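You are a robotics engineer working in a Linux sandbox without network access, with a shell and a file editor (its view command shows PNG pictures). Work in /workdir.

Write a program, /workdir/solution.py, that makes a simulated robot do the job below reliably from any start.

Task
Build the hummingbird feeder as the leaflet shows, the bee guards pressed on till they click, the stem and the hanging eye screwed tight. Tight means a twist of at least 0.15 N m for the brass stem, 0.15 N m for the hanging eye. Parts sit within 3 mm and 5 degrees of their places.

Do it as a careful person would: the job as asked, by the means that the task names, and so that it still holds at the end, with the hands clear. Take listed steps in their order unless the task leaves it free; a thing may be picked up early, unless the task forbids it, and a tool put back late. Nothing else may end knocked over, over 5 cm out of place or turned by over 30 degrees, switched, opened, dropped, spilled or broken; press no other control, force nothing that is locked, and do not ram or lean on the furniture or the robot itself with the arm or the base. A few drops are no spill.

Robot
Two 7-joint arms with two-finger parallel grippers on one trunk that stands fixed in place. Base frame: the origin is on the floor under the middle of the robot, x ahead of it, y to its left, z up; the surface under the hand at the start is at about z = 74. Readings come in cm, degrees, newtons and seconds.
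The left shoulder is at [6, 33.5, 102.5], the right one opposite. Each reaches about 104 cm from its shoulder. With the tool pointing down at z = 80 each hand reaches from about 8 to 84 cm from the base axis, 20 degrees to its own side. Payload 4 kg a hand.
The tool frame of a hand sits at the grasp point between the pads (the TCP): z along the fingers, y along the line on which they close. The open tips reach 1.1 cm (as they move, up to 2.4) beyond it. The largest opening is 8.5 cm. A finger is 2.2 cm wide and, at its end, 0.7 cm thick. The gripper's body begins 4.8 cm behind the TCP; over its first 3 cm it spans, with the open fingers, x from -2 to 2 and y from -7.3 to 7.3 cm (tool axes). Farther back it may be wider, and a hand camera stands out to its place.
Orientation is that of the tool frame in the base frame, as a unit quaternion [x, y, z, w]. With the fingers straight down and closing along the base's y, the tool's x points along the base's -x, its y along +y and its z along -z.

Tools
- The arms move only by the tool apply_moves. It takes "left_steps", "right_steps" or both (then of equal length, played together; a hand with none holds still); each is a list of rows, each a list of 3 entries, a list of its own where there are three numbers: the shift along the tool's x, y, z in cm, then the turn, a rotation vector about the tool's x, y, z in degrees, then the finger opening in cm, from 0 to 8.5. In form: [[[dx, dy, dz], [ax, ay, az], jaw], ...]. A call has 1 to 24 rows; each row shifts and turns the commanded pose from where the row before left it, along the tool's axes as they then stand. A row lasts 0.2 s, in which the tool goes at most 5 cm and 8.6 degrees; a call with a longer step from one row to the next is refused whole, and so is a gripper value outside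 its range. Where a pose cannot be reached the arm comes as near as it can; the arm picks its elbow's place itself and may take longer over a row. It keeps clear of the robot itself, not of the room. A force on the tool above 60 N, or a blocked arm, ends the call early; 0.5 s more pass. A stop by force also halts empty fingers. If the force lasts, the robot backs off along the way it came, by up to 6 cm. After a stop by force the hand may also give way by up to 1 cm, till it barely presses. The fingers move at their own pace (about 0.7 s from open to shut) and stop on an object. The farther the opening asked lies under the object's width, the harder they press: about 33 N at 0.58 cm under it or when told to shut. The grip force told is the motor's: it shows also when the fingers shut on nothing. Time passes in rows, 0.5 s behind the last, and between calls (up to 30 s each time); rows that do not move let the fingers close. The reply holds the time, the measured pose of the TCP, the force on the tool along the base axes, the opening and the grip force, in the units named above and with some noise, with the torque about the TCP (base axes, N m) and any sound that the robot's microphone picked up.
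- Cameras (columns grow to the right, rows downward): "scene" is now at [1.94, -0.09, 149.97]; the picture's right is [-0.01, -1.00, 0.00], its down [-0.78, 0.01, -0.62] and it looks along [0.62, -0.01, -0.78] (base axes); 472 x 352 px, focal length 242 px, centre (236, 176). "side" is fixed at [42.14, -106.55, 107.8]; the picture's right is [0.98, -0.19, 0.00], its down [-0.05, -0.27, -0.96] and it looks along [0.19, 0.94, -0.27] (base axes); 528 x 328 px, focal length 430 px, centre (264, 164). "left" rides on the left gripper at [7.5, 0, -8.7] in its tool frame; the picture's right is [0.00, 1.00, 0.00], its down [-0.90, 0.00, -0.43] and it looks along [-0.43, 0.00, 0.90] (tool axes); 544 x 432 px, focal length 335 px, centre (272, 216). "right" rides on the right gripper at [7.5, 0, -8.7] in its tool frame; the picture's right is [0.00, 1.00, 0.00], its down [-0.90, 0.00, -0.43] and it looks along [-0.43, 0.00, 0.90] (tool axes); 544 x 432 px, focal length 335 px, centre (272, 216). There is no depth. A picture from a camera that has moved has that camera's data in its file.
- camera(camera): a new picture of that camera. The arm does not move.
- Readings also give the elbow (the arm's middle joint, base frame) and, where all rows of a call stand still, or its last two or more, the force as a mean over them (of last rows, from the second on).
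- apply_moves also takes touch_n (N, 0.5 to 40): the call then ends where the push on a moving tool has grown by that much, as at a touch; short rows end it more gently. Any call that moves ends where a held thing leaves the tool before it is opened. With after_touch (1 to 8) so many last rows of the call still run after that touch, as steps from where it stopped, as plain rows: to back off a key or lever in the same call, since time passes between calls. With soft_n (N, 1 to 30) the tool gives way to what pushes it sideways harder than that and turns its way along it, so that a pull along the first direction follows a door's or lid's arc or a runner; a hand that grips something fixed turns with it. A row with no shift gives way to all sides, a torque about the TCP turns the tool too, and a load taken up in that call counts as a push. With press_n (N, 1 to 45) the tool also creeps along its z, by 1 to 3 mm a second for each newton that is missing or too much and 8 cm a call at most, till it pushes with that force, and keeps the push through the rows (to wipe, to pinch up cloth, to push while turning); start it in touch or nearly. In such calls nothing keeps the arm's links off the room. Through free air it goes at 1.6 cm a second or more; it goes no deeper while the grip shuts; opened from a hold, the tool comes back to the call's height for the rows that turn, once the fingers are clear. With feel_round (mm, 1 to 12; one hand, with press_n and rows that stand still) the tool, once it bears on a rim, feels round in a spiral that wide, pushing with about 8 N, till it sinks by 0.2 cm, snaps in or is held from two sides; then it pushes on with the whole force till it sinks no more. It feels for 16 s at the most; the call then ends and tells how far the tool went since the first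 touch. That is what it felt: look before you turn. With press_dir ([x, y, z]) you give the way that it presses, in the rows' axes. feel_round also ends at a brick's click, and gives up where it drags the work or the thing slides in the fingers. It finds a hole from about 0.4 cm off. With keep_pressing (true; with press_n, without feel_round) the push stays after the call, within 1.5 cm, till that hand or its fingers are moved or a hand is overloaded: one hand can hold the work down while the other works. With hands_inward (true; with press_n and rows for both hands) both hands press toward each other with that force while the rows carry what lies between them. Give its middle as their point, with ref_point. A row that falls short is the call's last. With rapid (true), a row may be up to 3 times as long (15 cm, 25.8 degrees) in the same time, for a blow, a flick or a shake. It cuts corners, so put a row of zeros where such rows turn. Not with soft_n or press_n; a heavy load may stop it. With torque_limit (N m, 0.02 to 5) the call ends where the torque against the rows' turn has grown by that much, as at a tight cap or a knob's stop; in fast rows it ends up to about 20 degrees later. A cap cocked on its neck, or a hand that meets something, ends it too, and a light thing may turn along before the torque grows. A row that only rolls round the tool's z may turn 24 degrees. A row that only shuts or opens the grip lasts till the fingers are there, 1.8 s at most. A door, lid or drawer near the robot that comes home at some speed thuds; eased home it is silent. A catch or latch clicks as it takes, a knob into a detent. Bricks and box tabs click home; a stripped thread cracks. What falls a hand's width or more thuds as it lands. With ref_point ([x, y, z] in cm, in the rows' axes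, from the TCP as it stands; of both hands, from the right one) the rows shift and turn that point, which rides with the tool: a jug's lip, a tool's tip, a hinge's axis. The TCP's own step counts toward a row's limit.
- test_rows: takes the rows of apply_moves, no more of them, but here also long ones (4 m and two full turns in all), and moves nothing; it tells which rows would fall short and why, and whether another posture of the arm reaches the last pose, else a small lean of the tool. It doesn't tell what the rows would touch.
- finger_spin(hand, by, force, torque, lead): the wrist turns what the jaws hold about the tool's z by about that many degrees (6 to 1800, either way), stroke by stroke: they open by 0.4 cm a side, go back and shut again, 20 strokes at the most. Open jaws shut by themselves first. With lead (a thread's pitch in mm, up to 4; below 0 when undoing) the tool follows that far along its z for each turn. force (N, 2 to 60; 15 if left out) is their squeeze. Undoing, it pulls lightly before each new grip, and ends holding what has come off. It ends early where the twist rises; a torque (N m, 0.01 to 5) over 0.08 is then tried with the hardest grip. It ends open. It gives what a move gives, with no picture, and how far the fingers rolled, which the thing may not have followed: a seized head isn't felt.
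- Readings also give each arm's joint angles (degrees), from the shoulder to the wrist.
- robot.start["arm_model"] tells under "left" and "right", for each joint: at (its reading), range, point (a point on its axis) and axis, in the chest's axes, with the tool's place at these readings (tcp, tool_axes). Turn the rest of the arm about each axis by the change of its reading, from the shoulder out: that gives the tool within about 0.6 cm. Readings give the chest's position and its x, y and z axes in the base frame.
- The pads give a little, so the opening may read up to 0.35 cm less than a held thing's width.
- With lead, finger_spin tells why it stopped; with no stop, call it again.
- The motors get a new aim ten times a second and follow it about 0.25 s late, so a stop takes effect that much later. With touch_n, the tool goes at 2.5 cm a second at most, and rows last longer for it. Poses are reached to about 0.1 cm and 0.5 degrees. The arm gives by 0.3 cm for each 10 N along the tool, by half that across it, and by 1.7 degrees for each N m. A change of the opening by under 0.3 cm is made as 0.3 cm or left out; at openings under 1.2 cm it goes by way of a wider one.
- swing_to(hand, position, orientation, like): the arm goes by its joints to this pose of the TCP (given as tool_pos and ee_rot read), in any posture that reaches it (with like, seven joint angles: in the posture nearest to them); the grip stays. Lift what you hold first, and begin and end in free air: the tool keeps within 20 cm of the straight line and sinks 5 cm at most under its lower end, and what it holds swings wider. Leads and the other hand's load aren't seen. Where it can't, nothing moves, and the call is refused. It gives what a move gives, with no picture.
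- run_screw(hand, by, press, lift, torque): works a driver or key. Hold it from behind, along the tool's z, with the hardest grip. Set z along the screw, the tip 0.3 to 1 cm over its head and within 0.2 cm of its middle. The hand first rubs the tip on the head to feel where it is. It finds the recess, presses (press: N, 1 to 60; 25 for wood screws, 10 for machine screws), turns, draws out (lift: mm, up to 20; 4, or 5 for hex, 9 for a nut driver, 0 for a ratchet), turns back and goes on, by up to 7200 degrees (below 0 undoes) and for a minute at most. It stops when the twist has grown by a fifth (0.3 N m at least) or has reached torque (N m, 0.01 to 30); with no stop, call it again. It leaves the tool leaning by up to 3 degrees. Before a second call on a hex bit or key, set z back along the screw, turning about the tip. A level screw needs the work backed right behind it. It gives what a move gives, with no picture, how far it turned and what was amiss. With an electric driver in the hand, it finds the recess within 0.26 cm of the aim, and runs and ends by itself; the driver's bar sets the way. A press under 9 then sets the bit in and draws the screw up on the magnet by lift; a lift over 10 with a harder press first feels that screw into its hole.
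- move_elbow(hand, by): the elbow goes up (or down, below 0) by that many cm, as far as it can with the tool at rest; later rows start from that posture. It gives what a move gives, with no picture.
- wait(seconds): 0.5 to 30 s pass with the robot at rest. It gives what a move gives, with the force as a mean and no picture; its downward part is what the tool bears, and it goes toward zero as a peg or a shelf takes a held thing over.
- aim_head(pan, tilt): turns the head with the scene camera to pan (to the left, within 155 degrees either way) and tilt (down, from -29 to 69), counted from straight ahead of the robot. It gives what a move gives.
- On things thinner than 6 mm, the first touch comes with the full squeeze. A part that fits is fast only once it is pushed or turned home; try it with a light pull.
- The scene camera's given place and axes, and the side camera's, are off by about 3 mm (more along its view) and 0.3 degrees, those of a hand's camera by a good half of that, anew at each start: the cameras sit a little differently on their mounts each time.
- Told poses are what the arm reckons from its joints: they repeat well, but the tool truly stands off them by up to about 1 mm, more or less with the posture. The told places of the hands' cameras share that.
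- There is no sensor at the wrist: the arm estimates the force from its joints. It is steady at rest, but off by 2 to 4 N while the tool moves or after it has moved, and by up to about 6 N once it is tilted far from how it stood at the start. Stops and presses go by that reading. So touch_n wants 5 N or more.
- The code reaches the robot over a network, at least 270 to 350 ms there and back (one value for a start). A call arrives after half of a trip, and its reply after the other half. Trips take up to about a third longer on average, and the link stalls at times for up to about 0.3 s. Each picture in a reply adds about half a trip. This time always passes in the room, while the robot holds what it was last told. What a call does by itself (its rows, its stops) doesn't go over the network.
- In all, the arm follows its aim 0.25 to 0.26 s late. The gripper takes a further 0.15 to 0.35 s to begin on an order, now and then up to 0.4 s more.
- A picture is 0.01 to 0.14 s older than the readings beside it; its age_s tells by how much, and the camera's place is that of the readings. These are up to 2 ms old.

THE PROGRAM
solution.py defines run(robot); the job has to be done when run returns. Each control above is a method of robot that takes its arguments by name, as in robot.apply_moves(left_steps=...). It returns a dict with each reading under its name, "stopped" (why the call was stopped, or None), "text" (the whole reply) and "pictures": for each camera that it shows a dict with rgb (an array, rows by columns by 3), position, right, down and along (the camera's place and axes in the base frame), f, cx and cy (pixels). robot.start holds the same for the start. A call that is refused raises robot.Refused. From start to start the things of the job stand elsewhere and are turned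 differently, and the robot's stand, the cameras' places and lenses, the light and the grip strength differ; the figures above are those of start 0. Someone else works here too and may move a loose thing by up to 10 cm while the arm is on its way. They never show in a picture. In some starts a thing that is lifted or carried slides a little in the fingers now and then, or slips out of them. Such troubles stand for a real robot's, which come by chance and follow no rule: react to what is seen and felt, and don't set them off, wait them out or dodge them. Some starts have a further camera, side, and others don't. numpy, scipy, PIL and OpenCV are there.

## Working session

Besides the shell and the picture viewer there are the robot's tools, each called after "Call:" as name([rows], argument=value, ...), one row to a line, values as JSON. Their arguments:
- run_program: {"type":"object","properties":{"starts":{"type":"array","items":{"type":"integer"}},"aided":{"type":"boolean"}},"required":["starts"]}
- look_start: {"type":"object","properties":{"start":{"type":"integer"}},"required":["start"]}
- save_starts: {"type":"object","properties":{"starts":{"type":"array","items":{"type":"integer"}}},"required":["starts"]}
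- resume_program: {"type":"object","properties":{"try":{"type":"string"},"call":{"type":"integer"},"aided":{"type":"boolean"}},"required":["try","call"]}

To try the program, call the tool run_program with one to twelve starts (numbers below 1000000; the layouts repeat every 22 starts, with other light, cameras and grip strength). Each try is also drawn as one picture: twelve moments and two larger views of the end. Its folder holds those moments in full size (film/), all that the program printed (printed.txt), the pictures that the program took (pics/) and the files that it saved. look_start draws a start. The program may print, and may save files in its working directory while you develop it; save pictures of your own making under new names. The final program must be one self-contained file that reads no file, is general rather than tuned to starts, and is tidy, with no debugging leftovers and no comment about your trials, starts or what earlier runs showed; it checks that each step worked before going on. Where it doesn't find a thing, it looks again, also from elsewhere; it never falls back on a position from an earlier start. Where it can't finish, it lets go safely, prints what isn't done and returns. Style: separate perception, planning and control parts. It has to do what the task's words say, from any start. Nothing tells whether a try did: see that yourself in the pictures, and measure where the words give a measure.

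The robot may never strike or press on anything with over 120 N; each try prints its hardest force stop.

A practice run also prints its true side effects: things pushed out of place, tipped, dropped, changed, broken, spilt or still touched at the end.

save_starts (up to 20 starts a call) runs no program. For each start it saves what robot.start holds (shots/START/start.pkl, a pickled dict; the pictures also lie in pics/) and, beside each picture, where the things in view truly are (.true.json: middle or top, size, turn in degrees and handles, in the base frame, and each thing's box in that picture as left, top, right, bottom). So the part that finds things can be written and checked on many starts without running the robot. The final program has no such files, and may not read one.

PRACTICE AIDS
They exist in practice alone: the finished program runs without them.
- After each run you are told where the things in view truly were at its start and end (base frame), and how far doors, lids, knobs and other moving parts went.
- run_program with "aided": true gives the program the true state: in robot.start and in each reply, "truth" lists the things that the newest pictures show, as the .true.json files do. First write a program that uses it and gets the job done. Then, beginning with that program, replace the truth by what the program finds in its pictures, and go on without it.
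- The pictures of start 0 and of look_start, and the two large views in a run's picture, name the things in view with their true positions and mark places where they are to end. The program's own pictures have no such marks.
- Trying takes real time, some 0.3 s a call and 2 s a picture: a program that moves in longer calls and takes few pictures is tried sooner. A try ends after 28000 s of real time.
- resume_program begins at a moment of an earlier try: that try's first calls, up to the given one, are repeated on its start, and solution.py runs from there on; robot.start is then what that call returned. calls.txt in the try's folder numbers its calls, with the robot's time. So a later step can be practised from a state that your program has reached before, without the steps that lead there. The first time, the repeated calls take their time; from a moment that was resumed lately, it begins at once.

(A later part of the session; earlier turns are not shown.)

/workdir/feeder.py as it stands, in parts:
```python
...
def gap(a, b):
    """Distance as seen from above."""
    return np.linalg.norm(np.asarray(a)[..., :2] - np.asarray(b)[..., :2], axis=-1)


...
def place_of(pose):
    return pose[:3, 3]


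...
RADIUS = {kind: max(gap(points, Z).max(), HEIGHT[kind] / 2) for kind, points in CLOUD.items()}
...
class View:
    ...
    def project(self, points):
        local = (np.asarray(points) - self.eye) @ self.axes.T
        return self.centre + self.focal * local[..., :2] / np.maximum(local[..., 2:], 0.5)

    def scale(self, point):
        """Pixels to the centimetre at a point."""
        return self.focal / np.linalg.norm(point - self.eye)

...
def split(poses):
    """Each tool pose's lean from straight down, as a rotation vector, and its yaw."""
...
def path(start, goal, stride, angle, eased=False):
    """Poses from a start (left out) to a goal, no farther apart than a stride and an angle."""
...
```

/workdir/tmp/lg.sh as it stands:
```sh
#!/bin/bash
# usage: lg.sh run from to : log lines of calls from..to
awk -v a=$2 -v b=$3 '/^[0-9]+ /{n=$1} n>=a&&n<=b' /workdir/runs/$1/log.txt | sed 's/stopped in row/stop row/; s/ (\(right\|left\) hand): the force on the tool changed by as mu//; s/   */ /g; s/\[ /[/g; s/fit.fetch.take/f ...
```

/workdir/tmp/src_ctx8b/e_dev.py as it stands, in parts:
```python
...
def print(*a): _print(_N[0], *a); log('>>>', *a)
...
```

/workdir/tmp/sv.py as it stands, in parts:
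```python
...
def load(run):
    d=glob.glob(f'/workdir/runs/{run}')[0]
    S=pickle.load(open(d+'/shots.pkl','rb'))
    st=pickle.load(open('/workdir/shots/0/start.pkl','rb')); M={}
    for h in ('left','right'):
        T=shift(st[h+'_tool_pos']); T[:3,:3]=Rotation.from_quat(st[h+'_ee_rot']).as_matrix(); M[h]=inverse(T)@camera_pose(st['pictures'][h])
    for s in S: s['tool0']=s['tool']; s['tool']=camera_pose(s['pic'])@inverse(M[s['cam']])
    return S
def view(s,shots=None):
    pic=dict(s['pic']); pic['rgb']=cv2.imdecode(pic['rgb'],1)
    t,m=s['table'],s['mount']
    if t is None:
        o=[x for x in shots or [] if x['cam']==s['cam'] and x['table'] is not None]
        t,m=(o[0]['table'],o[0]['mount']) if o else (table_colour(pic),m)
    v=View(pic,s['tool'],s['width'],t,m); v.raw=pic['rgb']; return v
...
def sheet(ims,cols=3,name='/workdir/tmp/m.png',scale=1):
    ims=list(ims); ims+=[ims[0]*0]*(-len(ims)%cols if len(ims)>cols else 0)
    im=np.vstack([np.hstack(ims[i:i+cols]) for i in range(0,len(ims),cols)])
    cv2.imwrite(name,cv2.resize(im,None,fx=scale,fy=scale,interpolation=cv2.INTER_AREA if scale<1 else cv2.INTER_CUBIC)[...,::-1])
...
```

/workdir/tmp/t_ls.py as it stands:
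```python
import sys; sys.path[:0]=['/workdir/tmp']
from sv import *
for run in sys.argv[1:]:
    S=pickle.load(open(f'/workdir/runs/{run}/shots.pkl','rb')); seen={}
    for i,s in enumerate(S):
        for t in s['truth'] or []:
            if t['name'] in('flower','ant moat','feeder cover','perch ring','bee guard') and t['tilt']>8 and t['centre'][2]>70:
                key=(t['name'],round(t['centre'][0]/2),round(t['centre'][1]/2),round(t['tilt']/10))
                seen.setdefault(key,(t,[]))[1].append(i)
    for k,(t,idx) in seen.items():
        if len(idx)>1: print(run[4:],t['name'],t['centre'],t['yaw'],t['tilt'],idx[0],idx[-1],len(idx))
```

Call:
run_program(starts=[41,42,43,44,45,46,47,48,49,50], aided=true)

```text
start 41: the program ran to its end; ended at 1399 s after 576 calls; force stops 0; side effects: none; picture: runs/029_start41/film.png
truly, at the start (base frame, cm): nectar dish middle [72.3, 13.1, 77.2], turned 74.0 degrees; perch ring middle [57.2, 43.1, 74.8], turned -179.0 degrees; feeder cover middle [46.0, -14.9, 75.4], turned -112.0 degrees; flower middle [76.9, -22.3, 74.6], turned -38.0 degrees; flower middle [55.9, 14.9, 74.6], turned 3.0 degrees; flower middle [71.2, -33.0, 74.6], turned -43.0 degrees; flower middle [57.3, 5.3, 74.6], turned -87.0 degrees; flower middle [61.9, -33.7, 74.6], turned -173.0 degrees; ant moat middle [88.0, 51.3, 75.4], turned -55.0 degrees; bee guard middle [71.4, -23.9, 74.8], turned 118.0 degrees; bee guard middle [64.3, -14.8, 74.8], turned 24.0 degrees; bee guard middle [43.7, 11.2, 74.8], turned -106.0 degrees; bee guard middle [56.0, -1.4, 74.8], turned 122.0 degrees; bee guard middle [74.1, -14.7, 74.8], turned -40.0 degrees; brass stem middle [59.3, 62.7, 75.0], turned -35.0 degrees; hanging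 eye middle [56.6, 26.4, 74.8], turned -161.0 degrees
truly, at the end (base frame, cm): nectar dish middle [48.3, 0.7, 77.2], turned 62.0 degrees; perch ring middle [48.1, 0.8, 76.3], turned -119.0 degrees; feeder cover middle [48.4, 0.7, 78.3], turned -76.0 degrees; flower middle [45.6, 5.0, 78.4], turned -180.0 degrees; flower middle [48.1, -4.4, 78.4], turned 125.0 degrees; flower middle [53.1, -1.2, 78.4], turned 131.0 degrees; flower middle [43.4, -0.6, 78.4], turned 142.0 degrees; flower middle [51.6, 4.6, 78.4], turned 12.0 degrees; ant moat middle [48.3, 0.7, 86.4], turned -7.0 degrees; bee guard middle [53.1, -1.2, 79.8], turned -34.0 degrees; bee guard middle [43.4, -0.6, 79.8], turned -125.0 degrees; bee guard middle [48.0, -4.4, 79.8], turned 106.0 degrees; bee guard middle [45.6, 5.0, 79.8], turned -45.0 degrees; bee guard middle [51.6, 4.6, 79.8], turned -152.0 degrees; brass stem middle [48.3, 0.7, 84.1], turned -103.0 degrees; hanging eye middle [48.3, 0.7, 90.4], turned 125.0 degrees
110 Trouble: TEST drop of the stem.
124 Trouble: the brass stem has slid in the fingers.
200 The brass stem took a twist of 0.20 N m.
206 The brass stem took a twist of 0.03 N m.
219 Trouble: TEST drop of the flower.
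327 Trouble: TEST drop of the guard.
378 Trouble: TEST drop of the guard.
425 Trouble: TEST drop of the guard.
492 Trouble: the hanging eye slipped out of the fingers.
555 The hanging eye took a twist of 0.17 N m.
560 The hanging eye took a twist of 0.16 N m.
568 The hanging eye took a twist of 0.48 N m.
571 The feeder is built.
576 calls, 1399 s robot, 1953 s real

start 42: the program ran to its end; ended at 1514 s after 610 calls; force stops 0; side effects: none; picture: runs/029_start42/film.png
truly, at the start (base frame, cm): nectar dish middle [46.0, -6.0, 77.2], turned 174.0 degrees; perch ring middle [51.1, 15.2, 74.8], turned 179.0 degrees; feeder cover middle [73.6, -22.0, 75.4], turned -84.0 degrees; flower middle [58.7, -29.4, 74.6], turned 46.0 degrees; flower middle [78.9, -49.1, 74.6], turned -99.0 degrees; flower middle [56.1, -44.8, 74.6], turned 50.0 degrees; flower middle [52.3, -34.1, 74.6], turned 108.0 degrees; flower middle [41.6, -27.3, 74.6], turned -145.0 degrees; ant moat middle [73.6, 1.8, 75.4], turned -111.0 degrees; bee guard middle [61.6, -41.7, 74.8], turned -161.0 degrees; bee guard middle [43.2, -49.6, 74.8], turned 20.0 degrees; bee guard middle [70.4, -39.1, 74.8], turned -98.0 degrees; bee guard middle [60.0, -5.3, 74.8], turned 11.0 degrees; bee guard middle [48.4, -56.7, 74.8], turned -152.0 degrees; brass stem middle [66.3, 31.7, 75.0], turned 8.0 degrees; hanging eye middle [57.9, 39.7, 74.8], turned -53.0 degrees
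truly, at the end (base frame, cm): nectar dish middle [51.9, 0.0, 77.2], turned -18.0 degrees; perch ring middle [52.1, 0.1, 76.3], turned 140.0 degrees; feeder cover middle [51.9, 0.1, 78.3], turned 125.0 degrees; flower middle [55.9, -3.0, 78.4], turned 133.0 degrees; flower middle [56.0, 3.0, 78.4], turned 53.0 degrees; flower middle [50.4, 4.9, 78.4], turned 102.0 degrees; flower middle [46.8, 0.2, 78.4], turned 140.0 degrees; flower middle [50.2, -4.7, 78.4], turned -172.0 degrees; ant moat middle [52.0, 0.0, 86.4], turned -139.0 degrees; bee guard middle [55.9, -3.0, 79.8], turned -133.0 degrees; bee guard middle [46.8, 0.2, 79.8], turned 21.0 degrees; bee guard middle [50.2, -4.7, 79.8], turned -110.0 degrees; bee guard middle [56.1, 3.0, 79.8], turned 29.0 degrees; bee guard middle [50.4, 5.0, 79.8], turned -38.0 degrees; brass stem middle [51.9, 0.0, 84.1], turned -18.0 degrees; hanging eye middle [52.1, -0.1, 89.3], turned -170.0 degrees
41 Trouble: TEST drop of the ring.
175 The brass stem took a twist of 0.42 N m.
181 The brass stem took a twist of 0.02 N m.
245 Trouble: TEST drop of the flower.
382 Trouble: TEST drop of the moat.
422 Trouble: TEST drop of the eye.
437 Trouble: the hanging eye can't be got at.
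458 Trouble: the hanging eye can't be got at.
479 Trouble: the hanging eye can't be got at.
500 Trouble: the hanging eye can't be got at.
521 Trouble: the hanging eye can't be got at.
542 Trouble: the hanging eye can't be got at.
565 Trouble: the hanging eye can't be got at.
586 Trouble: the hanging eye can't be got at.
607 Trouble: the hanging eye can't be got at.
607 Not done: hanging eye screwed tight.
610 calls, 1513 s robot, 1648 s real

start 43: the program ran to its end; ended at 1928 s after 787 calls; force stops 0; side effects: none; picture: runs/029_start43/film.png
truly, at the start (base frame, cm): nectar dish middle [63.0, 0.0, 77.2], turned -90.0 degrees; perch ring middle [41.6, 20.2, 74.8], turned 176.0 degrees; feeder cover middle [70.5, -20.6, 75.4], turned -141.0 degrees; flower middle [53.5, -22.5, 74.6], turned -35.0 degrees; flower middle [62.3, -35.1, 74.6], turned 5.0 degrees; flower middle [80.1, -4.2, 74.6], turned 81.0 degrees; flower middle [69.7, -41.0, 74.6], turned 108.0 degrees; flower middle [77.1, -45.1, 74.6], turned 66.0 degrees; ant moat middle [92.9, 35.3, 75.4], turned -134.0 degrees; bee guard middle [45.8, -16.7, 74.8], turned -107.0 degrees; bee guard middle [49.8, -34.2, 74.8], turned 175.0 degrees; bee guard middle [41.1, -16.4, 74.8], turned -76.0 degrees; bee guard middle [45.3, -34.8, 74.8], turned 35.0 degrees; bee guard middle [45.5, -20.3, 74.8], turned -125.0 degrees; brass stem middle [72.1, 46.9, 75.0], turned 83.0 degrees; hanging eye middle [54.0, 41.9, 74.8], turned -3.0 degrees
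truly, at the end (base frame, cm): nectar dish middle [47.2, 0.1, 77.2], turned 153.0 degrees; perch ring middle [47.2, 0.0, 76.3], turned -145.0 degrees; feeder cover middle [47.1, 0.1, 78.3], turned 113.0 degrees; flower middle [42.2, 1.2, 78.4], turned -173.0 degrees; flower middle [46.7, 5.1, 78.4], turned -81.0 degrees; flower middle [44.5, -4.3, 78.4], turned 93.0 degrees; flower middle [51.8, 2.1, 78.4], turned -59.0 degrees; flower middle [50.5, -3.8, 78.4], turned -15.0 degrees; ant moat middle [47.2, 0.1, 86.4], turned -5.0 degrees; bee guard middle [46.7, 5.2, 79.8], turned 118.0 degrees; bee guard middle [44.5, -4.3, 79.8], turned 55.0 degrees; bee guard middle [42.1, 1.2, 79.8], turned 18.0 degrees; bee guard middle [50.4, -3.8, 79.8], turned -94.0 degrees; bee guard middle [51.8, 2.1, 79.8], turned 96.0 degrees; brass stem middle [47.2, 0.1, 84.1], turned 68.0 degrees; hanging eye middle [47.2, 0.1, 90.4], turned 128.0 degrees
50 Trouble: TEST drop of the ring.
97 Trouble: TEST drop of the cover.
149 Trouble: TEST drop of the stem.
172 Trouble: the brass stem slipped out of the fingers.
255 The brass stem took a twist of 0.36 N m.
261 The brass stem took a twist of 0.29 N m.
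275 Trouble: TEST drop of the flower.
322 Trouble: TEST drop of the flower.
369 Trouble: TEST drop of the flower.
412 Trouble: TEST drop of the guard.
453 Trouble: TEST drop of the guard.
501 Trouble: TEST drop of the guard.
578 Trouble: TEST drop of the guard.
690 Trouble: TEST drop of the eye.
779 The hanging eye took a twist of 0.33 N m.
782 The feeder is built.
787 calls, 1928 s robot, 2540 s real

start 44: the program ran to its end; ended at 1935 s after 786 calls; force stops 0; side effects: none; picture: runs/029_start44/film.png
truly, at the start (base frame, cm): nectar dish middle [68.1, -3.5, 77.2], turned 57.0 degrees; perch ring middle [65.4, 23.5, 74.8], turned -76.0 degrees; feeder cover middle [63.2, -29.7, 75.4], turned -166.0 degrees; flower middle [47.5, 9.9, 74.6], turned 104.0 degrees; flower middle [86.9, -34.9, 74.6], turned 130.0 degrees; flower middle [63.2, -57.0, 74.6], turned 154.0 degrees; flower middle [44.2, -8.5, 74.6], turned 125.0 degrees; flower middle [48.7, -30.1, 74.6], turned -152.0 degrees; ant moat middle [34.6, 16.3, 75.4], turned 140.0 degrees; bee guard middle [73.7, -46.7, 74.8], turned 88.0 degrees; bee guard middle [46.8, -52.6, 74.8], turned 72.0 degrees; bee guard middle [68.8, -46.7, 74.8], turned 77.0 degrees; bee guard middle [65.1, -42.8, 74.8], turned -21.0 degrees; bee guard middle [46.0, -42.7, 74.8], turned 141.0 degrees; brass stem middle [42.9, 18.3, 75.0], turned -52.0 degrees; hanging eye middle [43.8, 37.4, 74.8], turned -132.0 degrees
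truly, at the end (base frame, cm): nectar dish middle [60.1, 3.5, 77.2], turned 124.0 degrees; perch ring middle [60.1, 3.5, 76.3], turned -69.0 degrees; feeder cover middle [60.0, 3.6, 78.3], turned -95.0 degrees; flower middle [63.8, 0.2, 78.4], turned 1.0 degrees; flower middle [54.9, 4.0, 78.4], turned 74.0 degrees; flower middle [58.0, -1.2, 78.4], turned 77.0 degrees; flower middle [64.4, 6.1, 78.4], turned -72.0 degrees; flower middle [58.9, 8.5, 78.4], turned -155.0 degrees; ant moat middle [60.0, 3.5, 86.4], turned 128.0 degrees; bee guard middle [63.8, 0.2, 79.8], turned -56.0 degrees; bee guard middle [58.0, -1.1, 79.8], turned -85.0 degrees; bee guard middle [54.9, 4.1, 79.8], turned -50.0 degrees; bee guard middle [58.9, 8.6, 79.8], turned 164.0 degrees; bee guard middle [64.4, 6.2, 79.8], turned -39.0 degrees; brass stem middle [60.1, 3.5, 84.1], turned -86.0 degrees; hanging eye middle [60.1, 3.5, 90.4], turned -45.0 degrees
143 The brass stem took a twist of 0.16 N m.
149 The brass stem took a twist of 0.31 N m.
162 Trouble: TEST drop of the flower.
213 Trouble: TEST drop of the flower.
262 Trouble: TEST drop of the flower.
319 Trouble: TEST drop of the flower.
365 Trouble: the fingers missed the bee guard.
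388 Trouble: the bee guard doesn't go on.
486 Trouble: TEST drop of the guard.
520 Trouble: TEST drop of the moat.
533 Trouble: the ant moat isn't where it was.
563 Trouble: the ant moat isn't where it was.
593 Trouble: the ant moat isn't where it was.
613 Trouble: the ant moat isn't where it was.
633 Trouble: the ant moat isn't where it was.
653 Trouble: the ant moat isn't where it was.
772 The hanging eye took a twist of 0.29 N m.
777 The hanging eye took a twist of 0.46 N m.
780 The feeder is built.
786 calls, 1934 s robot, 2509 s real

start 45: the program ran to its end; ended at 1814 s after 717 calls; force stops 0; side effects: none; picture: runs/029_start45/film.png
truly, at the start (base frame, cm): nectar dish middle [63.4, 6.6, 77.2], turned -77.0 degrees; perch ring middle [70.0, 30.0, 74.8], turned -97.0 degrees; feeder cover middle [69.0, -18.0, 75.4], turned -90.0 degrees; flower middle [57.3, -23.4, 74.6], turned 139.0 degrees; flower middle [39.6, 3.3, 74.6], turned 135.0 degrees; flower middle [49.3, -42.2, 74.6], turned -46.0 degrees; flower middle [39.9, -18.0, 74.6], turned -134.0 degrees; flower middle [69.9, -6.3, 74.6], turned -13.0 degrees; ant moat middle [50.5, 47.0, 75.4], turned 167.0 degrees; bee guard middle [80.1, -31.1, 74.8], turned 164.0 degrees; bee guard middle [50.1, -19.4, 74.8], turned 135.0 degrees; bee guard middle [77.3, -1.7, 74.8], turned -175.0 degrees; bee guard middle [68.4, -32.9, 74.8], turned 33.0 degrees; bee guard middle [55.6, -33.8, 74.8], turned -96.0 degrees; brass stem middle [47.5, 22.9, 75.0], turned -9.0 degrees; hanging eye middle [75.8, 50.3, 74.8], turned 155.0 degrees
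truly, at the end (base frame, cm): nectar dish middle [45.1, -7.3, 77.2], turned -64.0 degrees; perch ring middle [45.1, -7.4, 76.3], turned -26.0 degrees; feeder cover middle [45.1, -7.4, 78.3], turned -22.0 degrees; flower middle [40.0, -7.0, 78.4], turned -56.0 degrees; flower middle [49.1, -10.6, 78.4], turned -51.0 degrees; flower middle [49.4, -4.6, 78.4], turned 92.0 degrees; flower middle [43.8, -2.4, 78.4], turned 55.0 degrees; flower middle [43.2, -12.1, 78.4], turned -166.0 degrees; ant moat middle [45.0, -7.3, 86.4], turned -51.0 degrees; bee guard middle [49.0, -10.6, 79.8], turned -157.0 degrees; bee guard middle [43.9, -2.4, 79.8], turned -7.0 degrees; bee guard middle [43.2, -12.1, 79.8], turned -56.0 degrees; bee guard middle [49.4, -4.7, 79.8], turned -131.0 degrees; bee guard middle [40.0, -7.0, 79.8], turned 135.0 degrees; brass stem middle [45.1, -7.3, 84.1], turned 97.0 degrees; hanging eye middle [45.1, -7.3, 90.4], turned 138.0 degrees
49 Trouble: TEST drop of the ring.
81 Trouble: the perch ring has slid in the fingers.
140 Trouble: the brass stem slipped out of the fingers.
233 The brass stem took a twist of 0.23 N m.
239 The brass stem took a twist of 0.42 N m.
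250 Trouble: the flower isn't where it was.
281 Trouble: TEST drop of the flower.
366 Trouble: TEST drop of the flower.
396 Trouble: TEST drop of the guard.
501 Trouble: TEST drop of the moat.
529 Trouble: the hanging eye slipped out of the fingers.
555 Trouble: the hanging eye slipped out of the fingers.
592 Trouble: TEST drop of the eye.
698 The hanging eye took a twist of -0.02 N m.
703 The hanging eye took a twist of 0.21 N m.
709 The hanging eye took a twist of 0.43 N m.
712 The feeder is built.
717 calls, 1814 s robot, 2413 s real

start 46: the program ran to its end; ended at 1551 s after 621 calls; force stops 0; side effects: none; picture: runs/029_start46/film.png
truly, at the start (base frame, cm): nectar dish middle [62.1, -1.2, 77.2], turned -87.0 degrees; perch ring middle [65.0, 25.0, 74.8], turned -90.0 degrees; feeder cover middle [61.1, -24.1, 75.4], turned -166.0 degrees; flower middle [47.6, 0.8, 74.6], turned 64.0 degrees; flower middle [60.5, -41.4, 74.6], turned 158.0 degrees; flower middle [44.4, -32.0, 74.6], turned -174.0 degrees; flower middle [45.4, -22.0, 74.6], turned -61.0 degrees; flower middle [41.8, -7.0, 74.6], turned -79.0 degrees; ant moat middle [46.3, 19.4, 75.4], turned 127.0 degrees; bee guard middle [37.8, -25.8, 74.8], turned 114.0 degrees; bee guard middle [82.6, -39.7, 74.8], turned 16.0 degrees; bee guard middle [82.6, -30.3, 74.8], turned -149.0 degrees; bee guard middle [42.3, -38.8, 74.8], turned 130.0 degrees; bee guard middle [80.1, -9.6, 74.8], turned -102.0 degrees; brass stem middle [55.1, 10.7, 75.0], turned -124.0 degrees; hanging eye middle [60.9, 41.0, 74.8], turned 64.0 degrees
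truly, at the end (base frame, cm): nectar dish middle [55.3, -6.9, 77.2], turned -55.0 degrees; perch ring middle [55.3, -6.9, 76.3], turned -68.0 degrees; feeder cover middle [55.3, -6.9, 78.3], turned -119.0 degrees; flower middle [57.5, -11.5, 78.4], turned -61.0 degrees; flower middle [60.4, -6.2, 78.4], turned 53.0 degrees; flower middle [51.7, -10.4, 78.4], turned -68.0 degrees; flower middle [50.8, -4.5, 78.4], turned 179.0 degrees; flower middle [56.3, -1.9, 78.4], turned 99.0 degrees; ant moat middle [55.4, -6.8, 86.4], turned -30.0 degrees; bee guard middle [50.9, -4.4, 79.8], turned 127.0 degrees; bee guard middle [60.4, -6.3, 79.8], turned -82.0 degrees; bee guard middle [51.6, -10.4, 79.8], turned 178.0 degrees; bee guard middle [56.3, -1.9, 79.8], turned -27.0 degrees; bee guard middle [57.5, -11.5, 79.8], turned 82.0 degrees; brass stem middle [55.3, -6.9, 84.1], turned -60.0 degrees; hanging eye middle [55.3, -6.9, 90.4], turned 139.0 degrees
76 Trouble: TEST drop of the cover.
179 The brass stem took a twist of 0.15 N m.
185 The brass stem took a twist of 0.53 N m.
213 Trouble: TEST drop of the flower.
241 Trouble: TEST drop of the flower.
289 Trouble: TEST drop of the flower.
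347 Trouble: TEST drop of the flower.
392 Trouble: TEST drop of the guard.
463 Trouble: TEST drop of the guard.
613 The hanging eye took a twist of 0.33 N m.
616 The feeder is built.
621 calls, 1551 s robot, 2054 s real

start 47: the program ran to its end; ended at 1802 s after 746 calls; force stops 0; side effects: none; picture: runs/029_start47/film.png
truly, at the start (base frame, cm): nectar dish middle [63.0, 7.1, 77.2], turned -93.0 degrees; perch ring middle [63.2, 33.2, 74.8], turned -84.0 degrees; feeder cover middle [82.1, -36.3, 75.4], turned -154.0 degrees; flower middle [42.0, 10.5, 74.6], turned -67.0 degrees; flower middle [75.1, 5.1, 74.6], turned 69.0 degrees; flower middle [60.0, -28.3, 74.6], turned -123.0 degrees; flower middle [65.2, -39.6, 74.6], turned 74.0 degrees; flower middle [59.1, -14.6, 74.6], turned -8.0 degrees; ant moat middle [84.1, 35.6, 75.4], turned 82.0 degrees; bee guard middle [76.1, -12.3, 74.8], turned -16.0 degrees; bee guard middle [67.8, -23.7, 74.8], turned 16.0 degrees; bee guard middle [57.6, -9.3, 74.8], turned -161.0 degrees; bee guard middle [72.4, -18.7, 74.8], turned 109.0 degrees; bee guard middle [44.8, -19.8, 74.8], turned -161.0 degrees; brass stem middle [44.9, 38.8, 75.0], turned 121.0 degrees; hanging eye middle [40.5, 22.6, 74.8], turned -17.0 degrees
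truly, at the end (base frame, cm): nectar dish middle [42.9, -5.3, 77.2], turned 92.0 degrees; perch ring middle [42.9, -5.3, 76.3], turned -169.0 degrees; feeder cover middle [43.0, -5.4, 78.3], turned 130.0 degrees; flower middle [41.8, -10.3, 78.4], turned 120.0 degrees; flower middle [47.3, -8.0, 78.4], turned -117.0 degrees; flower middle [41.0, -0.7, 78.4], turned 33.0 degrees; flower middle [46.8, -2.0, 78.4], turned 0.0 degrees; flower middle [37.9, -5.8, 78.4], turned -149.0 degrees; ant moat middle [42.9, -5.3, 86.4], turned -151.0 degrees; bee guard middle [46.9, -2.1, 79.8], turned 85.0 degrees; bee guard middle [41.7, -10.3, 79.8], turned -160.0 degrees; bee guard middle [37.9, -5.7, 79.8], turned 53.0 degrees; bee guard middle [47.3, -8.1, 79.8], turned -18.0 degrees; bee guard middle [41.0, -0.6, 79.8], turned 31.0 degrees; brass stem middle [42.9, -5.3, 84.1], turned 22.0 degrees; hanging eye middle [42.9, -5.3, 90.4], turned -61.0 degrees
49 Trouble: the perch ring slipped out of the fingers.
79 Trouble: TEST drop of the cover.
178 Trouble: no cover is to be seen.
292 The brass stem took a twist of 0.25 N m.
298 The brass stem took a twist of 0.17 N m.
312 Trouble: TEST drop of the flower.
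355 Trouble: the left arm didn't get through: stopped in row 6 (left hand): the held thing left the tool; the commanded pose is now the measured one.
356 Trouble: the flower slipped out of the fingers.
405 Trouble: the fingers missed the flower.
434 Trouble: TEST drop of the flower.
578 Trouble: TEST drop of the guard.
651 Trouble: TEST drop of the moat.
738 The hanging eye took a twist of 0.47 N m.
741 The feeder is built.
746 calls, 1802 s robot, 2276 s real

start 48: the program ran to its end; ended at 1983 s after 926 calls; force stops 0; side effects: none; picture: runs/029_start48/film.png
truly, at the start (base frame, cm): nectar dish middle [47.2, 10.0, 77.2], turned -126.0 degrees; perch ring middle [69.2, 37.6, 74.8], turned -108.0 degrees; feeder cover middle [61.2, -17.7, 75.4], turned -83.0 degrees; flower middle [74.6, 9.4, 74.6], turned -27.0 degrees; flower middle [51.3, -37.7, 74.6], turned -12.0 degrees; flower middle [60.6, -32.1, 74.6], turned -138.0 degrees; flower middle [75.0, -34.5, 74.6], turned 27.0 degrees; flower middle [46.9, -18.8, 74.6], turned -126.0 degrees; ant moat middle [49.4, 40.6, 75.4], turned 114.0 degrees; bee guard middle [51.6, -4.0, 74.8], turned -8.0 degrees; bee guard middle [83.4, -18.2, 74.8], turned 60.0 degrees; bee guard middle [40.1, -17.5, 74.8], turned 112.0 degrees; bee guard middle [85.1, -25.9, 74.8], turned -16.0 degrees; bee guard middle [66.9, -32.2, 74.8], turned -103.0 degrees; brass stem middle [39.5, 34.7, 75.0], turned 103.0 degrees; hanging eye middle [49.6, 28.9, 74.8], turned -90.0 degrees
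truly, at the end (base frame, cm): nectar dish middle [46.5, -2.6, 77.2], turned 87.0 degrees; perch ring middle [46.4, -2.8, 76.3], turned 42.0 degrees; feeder cover middle [46.6, -2.6, 78.3], turned 155.0 degrees; flower middle [51.6, -3.2, 78.4], turned -92.0 degrees; flower middle [42.9, 0.9, 78.4], turned -5.0 degrees; flower middle [42.2, -5.0, 78.4], turned -80.0 degrees; flower middle [61.1, 20.9, 74.6], turned 45.0 degrees; flower middle [47.6, -7.6, 78.4], turned -120.0 degrees; ant moat middle [49.4, 40.6, 75.4], turned 114.0 degrees; bee guard middle [49.0, -27.1, 74.8], turned -28.0 degrees; bee guard middle [83.4, -18.2, 74.8], turned 60.0 degrees; bee guard middle [40.1, -17.5, 74.8], turned 112.0 degrees; bee guard middle [85.1, -25.9, 74.8], turned -16.0 degrees; bee guard middle [66.9, -32.2, 74.8], turned -103.0 degrees; brass stem middle [46.5, -2.6, 84.1], turned 52.0 degrees; hanging eye middle [49.6, 28.9, 74.8], turned -90.0 degrees
33 Trouble: the flower isn't where it was.
161 The brass stem took a twist of 0.04 N m.
167 The brass stem took a twist of 0.07 N m.
173 The brass stem took a twist of 0.04 N m.
179 The brass stem took a twist of 0.18 N m.
185 The brass stem took a twist of -0.01 N m.
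191 The brass stem took a twist of 0.20 N m.
219 Trouble: TEST drop of the flower.
282 Trouble: TEST drop of the flower.
325 Trouble: no way to take the flower.
400 Trouble: no fit grip on the flower.
482 Trouble: no fit grip on the flower.
531 Trouble: the flower slipped out of the fingers.
606 Trouble: no fit grip on the flower.
687 Trouble: no fit grip on the flower.
770 Trouble: no fit grip on the flower.
854 Trouble: no fit grip on the flower.
923 Trouble: the flower slipped out of the fingers.
923 Not done: flower put on, bee guard pressed on, bee guard pressed on, bee guard pressed on, bee guard pressed on, bee guard pressed on, ant moat put on, hanging eye screwed tight.
926 calls, 1983 s robot, 2040 s real

start 49: the program ran to its end; ended at 2674 s after 1254 calls; force stops 0; side effects: none; picture: runs/029_start49/film.png
truly, at the start (base frame, cm): nectar dish middle [65.9, 19.1, 77.2], turned -89.0 degrees; perch ring middle [54.1, 44.9, 74.8], turned -91.0 degrees; feeder cover middle [69.5, -0.9, 75.4], turned -73.0 degrees; flower middle [55.9, -9.4, 74.6], turned 149.0 degrees; flower middle [52.2, 25.4, 74.6], turned 176.0 degrees; flower middle [43.3, 1.8, 74.6], turned -1.0 degrees; flower middle [48.3, 8.3, 74.6], turned -67.0 degrees; flower middle [60.0, -14.9, 74.6], turned -11.0 degrees; ant moat middle [73.5, 46.9, 75.4], turned 178.0 degrees; bee guard middle [44.1, -15.3, 74.8], turned 14.0 degrees; bee guard middle [56.6, -31.4, 74.8], turned 146.0 degrees; bee guard middle [65.7, -25.7, 74.8], turned 120.0 degrees; bee guard middle [84.1, -12.7, 74.8], turned 153.0 degrees; bee guard middle [38.6, -2.8, 74.8], turned 155.0 degrees; brass stem middle [64.0, 61.9, 75.0], turned 140.0 degrees; hanging eye middle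 [70.1, 33.9, 74.8], turned -10.0 degrees
truly, at the end (base frame, cm): nectar dish middle [52.8, -1.1, 77.2], turned 98.0 degrees; perch ring middle [53.1, -1.2, 76.3], turned 166.0 degrees; feeder cover middle [52.9, -1.1, 78.3], turned 127.0 degrees; flower middle [57.0, -4.0, 78.4], turned -169.0 degrees; flower middle [56.9, 2.0, 78.4], turned 125.0 degrees; flower middle [47.8, -1.1, 78.4], turned -73.0 degrees; flower middle [51.2, 3.8, 78.4], turned -18.0 degrees; flower middle [51.3, -5.9, 78.4], turned 93.0 degrees; ant moat middle [55.6, -0.9, 80.8], turned 89.0 degrees; bee guard middle [57.1, -4.0, 79.8], turned 10.0 degrees; bee guard middle [47.8, -1.1, 79.8], turned -144.0 degrees; bee guard middle [57.0, 2.0, 79.8], turned -179.0 degrees; bee guard middle [51.3, 3.8, 79.8], turned 118.0 degrees; bee guard middle [51.4, -5.9, 79.8], turned 176.0 degrees; brass stem middle [52.8, -1.1, 84.1], turned 41.0 degrees; hanging eye middle [70.1, 33.9, 74.8], turned -10.0 degrees
69 Trouble: the perch ring has slid in the fingers.
178 The brass stem took a twist of 0.43 N m.
184 The brass stem took a twist of 0.08 N m.
212 Trouble: the flower slipped out of the fingers.
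358 Trouble: TEST drop of the guard.
393 Trouble: TEST drop of the moat.
484 Trouble: no ant moat is to be seen.
579 Trouble: no ant moat is to be seen.
674 Trouble: no ant moat is to be seen.
769 Trouble: no ant moat is to be seen.
864 Trouble: no ant moat is to be seen.
968 Trouble: no ant moat is to be seen.
1063 Trouble: no ant moat is to be seen.
1158 Trouble: no ant moat is to be seen.
1253 Trouble: no ant moat is to be seen.
1253 Not done: ant moat put on, hanging eye screwed tight.
1254 calls, 2674 s robot, 2791 s real

start 50: the program ran to its end; ended at 1316 s after 533 calls; force stops 0; side effects: none; picture: runs/029_start50/film.png
truly, at the start (base frame, cm): nectar dish middle [45.9, 5.1, 77.2], turned -82.0 degrees; perch ring middle [68.6, 20.5, 74.8], turned -83.0 degrees; feeder cover middle [73.3, -13.8, 75.4], turned 174.0 degrees; flower middle [46.6, -41.0, 74.6], turned 72.0 degrees; flower middle [51.6, -9.7, 74.6], turned -137.0 degrees; flower middle [63.3, -28.7, 74.6], turned -101.0 degrees; flower middle [51.5, -32.2, 74.6], turned -70.0 degrees; flower middle [55.5, -18.4, 74.6], turned 93.0 degrees; ant moat middle [82.9, 39.9, 75.4], turned 98.0 degrees; bee guard middle [67.6, -28.1, 74.8], turned -173.0 degrees; bee guard middle [82.7, -31.0, 74.8], turned 156.0 degrees; bee guard middle [59.5, -2.5, 74.8], turned 38.0 degrees; bee guard middle [49.6, -19.6, 74.8], turned 179.0 degrees; bee guard middle [43.2, -25.2, 74.8], turned 108.0 degrees; brass stem middle [49.1, 24.1, 75.0], turned -104.0 degrees; hanging eye middle [63.2, 54.5, 74.8], turned -129.0 degrees
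truly, at the end (base frame, cm): nectar dish middle [45.2, 7.5, 77.2], turned 161.0 degrees; perch ring middle [45.1, 7.5, 76.3], turned 86.0 degrees; feeder cover middle [45.2, 7.5, 78.3], turned 98.0 degrees; flower middle [47.4, 2.9, 78.4], turned -23.0 degrees; flower middle [40.7, 9.9, 78.4], turned 89.0 degrees; flower middle [41.5, 4.0, 78.4], turned -173.0 degrees; flower middle [50.2, 8.2, 78.4], turned 120.0 degrees; flower middle [46.1, 12.5, 78.4], turned -9.0 degrees; ant moat middle [45.2, 7.5, 86.4], turned -153.0 degrees; bee guard middle [40.7, 9.9, 79.8], turned -139.0 degrees; bee guard middle [46.1, 12.5, 79.8], turned 87.0 degrees; bee guard middle [50.3, 8.2, 79.8], turned -45.0 degrees; brass stem middle [45.2, 7.5, 84.1], turned -12.0 degrees; hanging eye middle [45.2, 7.5, 90.4], turned -129.0 degrees
94 Trouble: TEST drop of the stem.
163 The brass stem took a twist of 0.19 N m.
169 The brass stem took a twist of 0.37 N m.
261 Trouble: TEST drop of the guard.
332 Trouble: TEST drop of the guard.
385 Trouble: TEST drop of the guard.
431 Trouble: the hanging eye slipped out of the fingers.
505 The hanging eye took a twist of 0.00 N m.
510 The hanging eye took a twist of -0.06 N m.
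516 The hanging eye took a twist of 0.26 N m.
524 The hanging eye took a twist of 0.37 N m.
527 The feeder is built.
533 calls, 1316 s robot, 1825 s real
```

```bash
cd /workdir; bash tmp/lg.sh 029_start48 282 400 150 | grep -v "travel.move\|follow (\|settle.move\|rise.move\|shows (\|centre_on\|look_round\|find_ports" | cut -c1-150 | head -90
```

```text
 DROPPED flower from [52.17 7.65 82.3 ] feeder [48.98 1.89 74. ]
>>> Trouble: TEST drop of the flower.
283 recover.free_hand.grip._play 695s r 2 [52.15 7.67 85.08] y68 l0.2 w 1.48 F [-1 -1 0] M 0.23 q [53 53 26 63 -22 69 -141] 
286 recover.look_over.look shot 70
288 recover.find_feeder.look_over.look shot 71
 find_stray (0.5) None
298 install.put_on.fetch.search.sweep.use.park.unwind 728s r 0 [47.96 -46. 97.98] y-90 l0.1 w 8.53 F [-1 0 -1] M 0.23 q [-47 28 -45 92 20 69 88] 
300 install.put_on.fetch.search.look shot 76
302 install.put_on.fetch.search.look shot 77
304 install.put_on.fetch.search.look shot 78
 plan_grasp (0.1) flower left raise 3.1 [67.86 28.93 76.65] y90 l45
306 install.put_on.fetch.take.sight.look shot 79
308 install.put_on.fetch.take.sight.look shot 80
 sight (0.4) flower [68.11 30.07 75.52] t79 q0.59 true [67.9, 29.9, 75.4] yaw 161.0 tilt 90 err [0.21 0.17]
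 plan_grasp (0.1) flower left raise 1.9 [67.35 29.21 76.65] y49 l45
310 install.put_on.fetch.take.pinch.feel._play 750s l 8 [67.37 29.21 76.68] y49 l45.1 w 4.82 F [1 -2 0] M 0.25 q [18 57 -8 92 80 50 43] 
311 install.put_on.fetch.take.pinch.grip._play 752s l 2 [67.36 29.21 76.72] y49 l45.0 w 3.1 F [1 -1 1] M 0.25 q [18 57 -8 92 80 50 43] 
312 install.put_on.fetch.take.pinch.look shot 81
 measure_held (0.0) shift [1.37 1.64 0. ] flower [69.48 31.7 75.52] t79 q1.00 true [68.0, 29.8, 75.5] yaw 163.0 tilt 90 err [1.48 1.9 ]
 plan_put_down (0.2) [64.8 27.51 78.04] y120 l34
314 install.put_on.fetch.put_down.feel._play 761s l 12 [64.75 27.49 77.7 ] y120 l34.1 w 3.1 F [0 -2 2] M 0.21 q [-39 65 -51 92 27 27 52] 
315 install.put_on.fetch.put_down.let_go.grip._play 763s l 2 [64.74 27.51 77.72] y120 l34.1 w 4.82 F [0 -2 2] M 0.21 q [-39 64 -51 92 27 27 52] 
 plan_grasp (0.0) flower None
 plan_grasp (0.0) flower None
 plan_grasp (1.2) flower left rescue 1.4 [64.96 26.98 76.28] y60 l0
319 install.put_on.fetch.take.plan_take.rescue.pinch.feel._play 774s l 5 [64.94 26.93 76.31] y60 l0.3 w 4.82 F [-1 0 1] M 0.14 q [-17 66 -52 72 52 65 
320 install.put_on.fetch.take.plan_take.rescue.pinch.grip._play 776s l 2 [64.94 26.92 76.34] y60 l0.3 w 2.92 F [0 -1 2] M 0.06 q [-17 66 -52 72 52 65 
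321 install.put_on.fetch.take.plan_take.rescue.pinch.look shot 82
 plan_put_down (0.2) [64.99 26.92 76.66] y60 l0
323 install.put_on.fetch.take.plan_take.rescue.put_down.feel._play 781s l 12 [64.96 26.92 76.36] y60 l0.2 w 2.92 F [-1 -1 3] M 0.15 q [-17 66 -51 72 5
324 install.put_on.fetch.take.plan_take.rescue.put_down.let_go.grip._play 782s l 2 [64.96 26.92 76.37] y60 l0.2 w 4.79 F [-1 -1 3] M 0.14 q [-17 66 -5
>>> Trouble: no way to take the flower.
326 recover.free_hand.grip._play 785s l 2 [65. 26.89 79.43] y60 l0.3 w 6.34 F [0 -1 1] M 0.02 q [-17 64 -53 71 51 69 83] 
329 recover.look_over.look shot 83
331 recover.find_feeder.look_over.look shot 84
 find_stray (0.5) None
 plan_grasp (0.1) flower left bring 13.4 [64.67 26.38 76.57] y30 l0
342 install.put_on.fetch.take.sight.look shot 89
 sight (0.2) flower [64.67 26.36 74.6 ] t180 q0.88 true [64.6, 26.2, 74.6] yaw -8.0 tilt 180 err [0.07 0.16]
 plan_grasp (0.0) flower left bring 12.3 [64.67 26.36 76.57] y30 l0
344 install.put_on.fetch.take.pinch.feel._play 828s l 5 [64.68 26.35 76.6 ] y30 l0.2 w 4.79 F [-1 -2 0] M 0.06 q [-19 70 -60 72 59 70 108] 
345 install.put_on.fetch.take.pinch.grip._play 830s l 2 [64.67 26.35 76.61] y30 l0.2 w 2.88 F [-1 -2 0] M 0.07 q [-19 70 -60 72 59 70 108] 
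346 install.put_on.fetch.take.pinch.look shot 90
 measure_held (0.0) shift [-0.04 -0.06 0. ] flower [64.64 26.29 74.6 ] t180 q1.00 true [64.6, 26.2, 74.6] yaw -8.0 tilt 180 err [0.04 0.09]
 plan_put_down (0.2) [63.02 25.03 76.61] y30 l0
348 install.put_on.fetch.put_down.feel._play 835s l 12 [63. 25. 76.61] y30 l0.1 w 2.88 F [-1 -2 6] M 0.1 q [-19 68 -59 76 59 68 105] 
349 install.put_on.fetch.put_down.let_go.grip._play 837s l 2 [62.99 25. 76.62] y30 l0.2 w 4.75 F [0 -3 0] M 0.08 q [-19 68 -59 76 59 68 105] 
 plan_grasp (0.1) flower left bring 12.4 [62.98 24.97 76.57] y30 l0
352 install.put_on.fetch.take.sight.look shot 91
 sight (0.3) flower [62.99 24.99 74.6 ] t180 q0.88 true [62.9, 24.9, 74.6] yaw -8.0 tilt 180 err [0.09 0.09]
 plan_grasp (0.1) flower left bring 12.3 [62.99 24.99 76.57] y30 l0
354 install.put_on.fetch.take.pinch.feel._play 846s l 5 [62.9 25.03 76.51] y30 l0.1 w 4.75 F [0 -3 2] M 0.19 q [-18 68 -59 76 59 68 105] 
355 install.put_on.fetch.take.pinch.grip._play 847s l 2 [62.92 24.96 76.52] y30 l0.3 w 2.88 F [0 -1 1] M 0.11 q [-18 68 -58 76 59 68 105] 
356 install.put_on.fetch.take.pinch.look shot 92
 measure_held (0.0) shift [-0.03 -0.04 0. ] flower [62.95 24.96 74.6 ] t180 q1.00 true [62.9, 24.9, 74.6] yaw -8.0 tilt 180 err [0.05 0.06]
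 plan_put_down (0.2) [62.96 24.97 76.54] y30 l0
358 install.put_on.fetch.put_down.feel._play 853s l 12 [62.99 25.02 76.55] y30 l0.3 w 2.88 F [-1 -2 7] M 0.09 q [-18 68 -59 76 59 68 104] 
359 install.put_on.fetch.put_down.let_go.grip._play 855s l 2 [62.99 25.02 76.55] y30 l0.3 w 4.75 F [-1 -2 2] M 0.1 q [-18 68 -59 76 59 68 105] 
 plan_grasp (0.1) flower left bring 12.5 [63.03 25.05 76.57] y30 l0
362 install.put_on.fetch.take.sight.look shot 93
 sight (0.3) flower [63.07 25.06 74.6 ] t180 q0.87 true [63.0, 25.0, 74.6] yaw -8.0 tilt 180 err [0.07 0.06]
 plan_grasp (0.1) flower left bring 12.3 [63.07 25.06 76.57] y30 l0
364 install.put_on.fetch.take.pinch.feel._play 863s l 5 [62.99 25.05 76.46] y30 l0.3 w 4.75 F [0 -3 2] M 0.12 q [-19 68 -59 76 59 68 105] 
365 install.put_on.fetch.take.pinch.grip._play 865s l 2 [63.03 25.04 76.53] y30 l0.2 w 2.88 F [0 0 0] M 0.04 q [-19 68 -59 76 59 68 105] 
366 install.put_on.fetch.take.pinch.look shot 94
 measure_held (0.0) shift [-0.03 -0.07 0. ] flower [63.04 24.99 74.6 ] t180 q1.00 true [63.0, 24.9, 74.6] yaw -7.0 tilt 180 err [0.04 0.09]
 plan_put_down (0.2) [63.01 25.02 76.51] y30 l0
368 install.put_on.fetch.put_down.feel._play 870s l 12 [63.03 25.03 76.52] y30 l0.2 w 2.88 F [-1 -1 2] M -0.06 q [-18 68 -58 76 58 68 105] stop row 12
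369 install.put_on.fetch.put_down.let_go.grip._play 872s l 2 [63.01 25.02 76.51] y30 l0.2 w 4.75 F [0 -1 1] M -0.07 q [-18 68 -58 76 58 68 105] 
 plan_grasp (0.1) flower left bring 12.4 [63.02 25.01 76.57] y30 l0
372 install.put_on.fetch.take.sight.look shot 95
 sight (0.3) flower [63.07 25.02 74.6 ] t180 q0.87 true [63.0, 24.9, 74.6] yaw -7.0 tilt 180 err [0.07 0.12]
 plan_grasp (0.1) flower left bring 12.3 [63.07 25.02 76.57] y30 l0
374 install.put_on.fetch.take.pinch.feel._play 880s l 5 [63.05 25.06 76.56] y30 l0.4 w 4.75 F [0 0 1] M 0.12 q [-18 68 -58 76 58 68 106] 
375 install.put_on.fetch.take.pinch.grip._play 882s l 2 [63.05 25.07 76.56] y30 l0.3 w 2.84 F [0 0 1] M 0.12 q [-18 68 -58 76 58 68 106] 
376 install.put_on.fetch.take.pinch.look shot 96
 measure_held (0.0) shift [-0.06 -0.03 0. ] flower [62.98 25.03 74.6 ] t180 q1.00 true [63.0, 25.0, 74.6] yaw -7.0 tilt 180 err [-0.02 0.03]
 plan_put_down (0.2) [63.04 25.01 76.55] y30 l0
378 install.put_on.fetch.put_down.feel._play 888s l 12 [63.09 25.04 76.53] y30 l0.3 w 2.84 F [-1 0 7] M 0.02 q [-18 68 -58 75 58 68 106] 
379 install.put_on.fetch.put_down.let_go.grip._play 890s l 2 [63.08 25.03 76.53] y30 l0.3 w 4.75 F [0 -1 2] M 0.03 q [-18 68 -58 75 58 68 105] 
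 plan_grasp (0.1) flower left bring 12.4 [63.04 25.03 76.57] y30 l0
382 install.put_on.fetch.take.sight.look shot 97
 sight (0.2) flower [63.1 24.98 74.6 ] t180 q0.86 
 plan_grasp (0.0) flower left bring 12.3 [63.1 24.98 76.57] y30 l0
384 install.put_on.fetch.take.pinch.feel._play 898s l 5 [63.07 24.98 76.53] y30 l0.0 w 4.75 F [-1 -1 2] M 0.18 q [-18 68 -58 76 58 68 106] 
385 install.put_on.fetch.take.pinch.grip._play 900s l 2 [63.08 24.98 76.55] y30 l0.0 w 2.84 F [-1 -1 2] M 0.15 q [-18 68 -58 76 58 68 106] 
386 install.put_on.fetch.take.pinch.look shot 98
 measure_held (0.0) shift [-0.01 -0.03 0. ] flower [63.09 24.96 74.6 ] t180 q1.00 true [63.1, 24.9, 74.6] yaw -6.0 tilt 180 err [-0.01 0.06]
 plan_put_down (0.2) [63. 25. 76.56] y30 l0
388 install.put_on.fetch.put_down.feel._play 906s l 12 [62.98 25.03 76.52] y30 l0.0 w 2.84 F [-1 -2 2] M 0.02 q [-18 67 -58 76 58 67 106] stop row 12c
```

```bash
cd /workdir; cat > tmp/zoom.py <<'E'
"""usage: zoom.py kind run:idx ... -> crops about the true place of that kind (nearest to picture centre / tilted)"""
import sys; sys.path[:0]=['/workdir/tmp']
from sv import *
KIND={'nectar dish':'dish','perch ring':'ring','feeder cover':'cover','flower':'flower','bee guard':'guard','ant moat':'moat','brass stem':'stem','hanging eye':'eye'}
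kind=sys.argv[1]; ims=[]; C={}
for a in sys.argv[2:]:
    run,i=a.split(':'); S=C.setdefault(run,None) or load(run); C[run]=S; s=S[int(i)]; v=view(s,S)
    T=[t for t in s['truth'] if KIND.get(t['name'])==kind]
    if not T: print(a,'none'); continue
    t=max(T,key=lambda t:(t['tilt']>10)*100-gap(t['centre'],place_of(s['tool'])))
    c=v.project(np.array(t['centre'])); r=int(max(1.6*RADIUS[kind],2.5)*v.scale(np.array(t['centre'])))
    im=cv2.resize(cv2.getRectSubPix(v.raw,(2*r,2*r),tuple(map(float,c))),(300,300),interpolation=cv2.INTER_CUBIC)
    cv2.putText(im,f"{a[-9:]} t{t['tilt']} y{t['yaw']:.0f} z{t['centre'][2]}",(3,12),0,0.42,(0,0,255),1); ims.append(im)
sheet(ims,4)
E
python3 tmp/t_ls.py 029_start48 | head -20 | cut -c1-200; python3 tmp/zoom.py flower 029_start48:78 029_start48:79 029_start48:80 029_start48:81 029_start48:82 029_start48:89 029_start48:90 029_start48:91
```

```text
start48 flower [67.9, 29.9, 75.4] 161.0 90 70 81 12
start48 flower [64.6, 26.2, 74.6] -8.0 180 82 90 9
start48 flower [62.9, 24.9, 74.6] -8.0 180 91 163 12
start48 flower [63.0, 25.0, 74.6] -8.0 180 93 169 32
start48 flower [62.9, 22.9, 74.6] 10.0 180 143 202 12
start48 flower [63.0, 22.9, 74.6] 10.0 180 147 199 22
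start48 flower [61.0, 20.9, 74.6] 49.0 180 203 225 12
```

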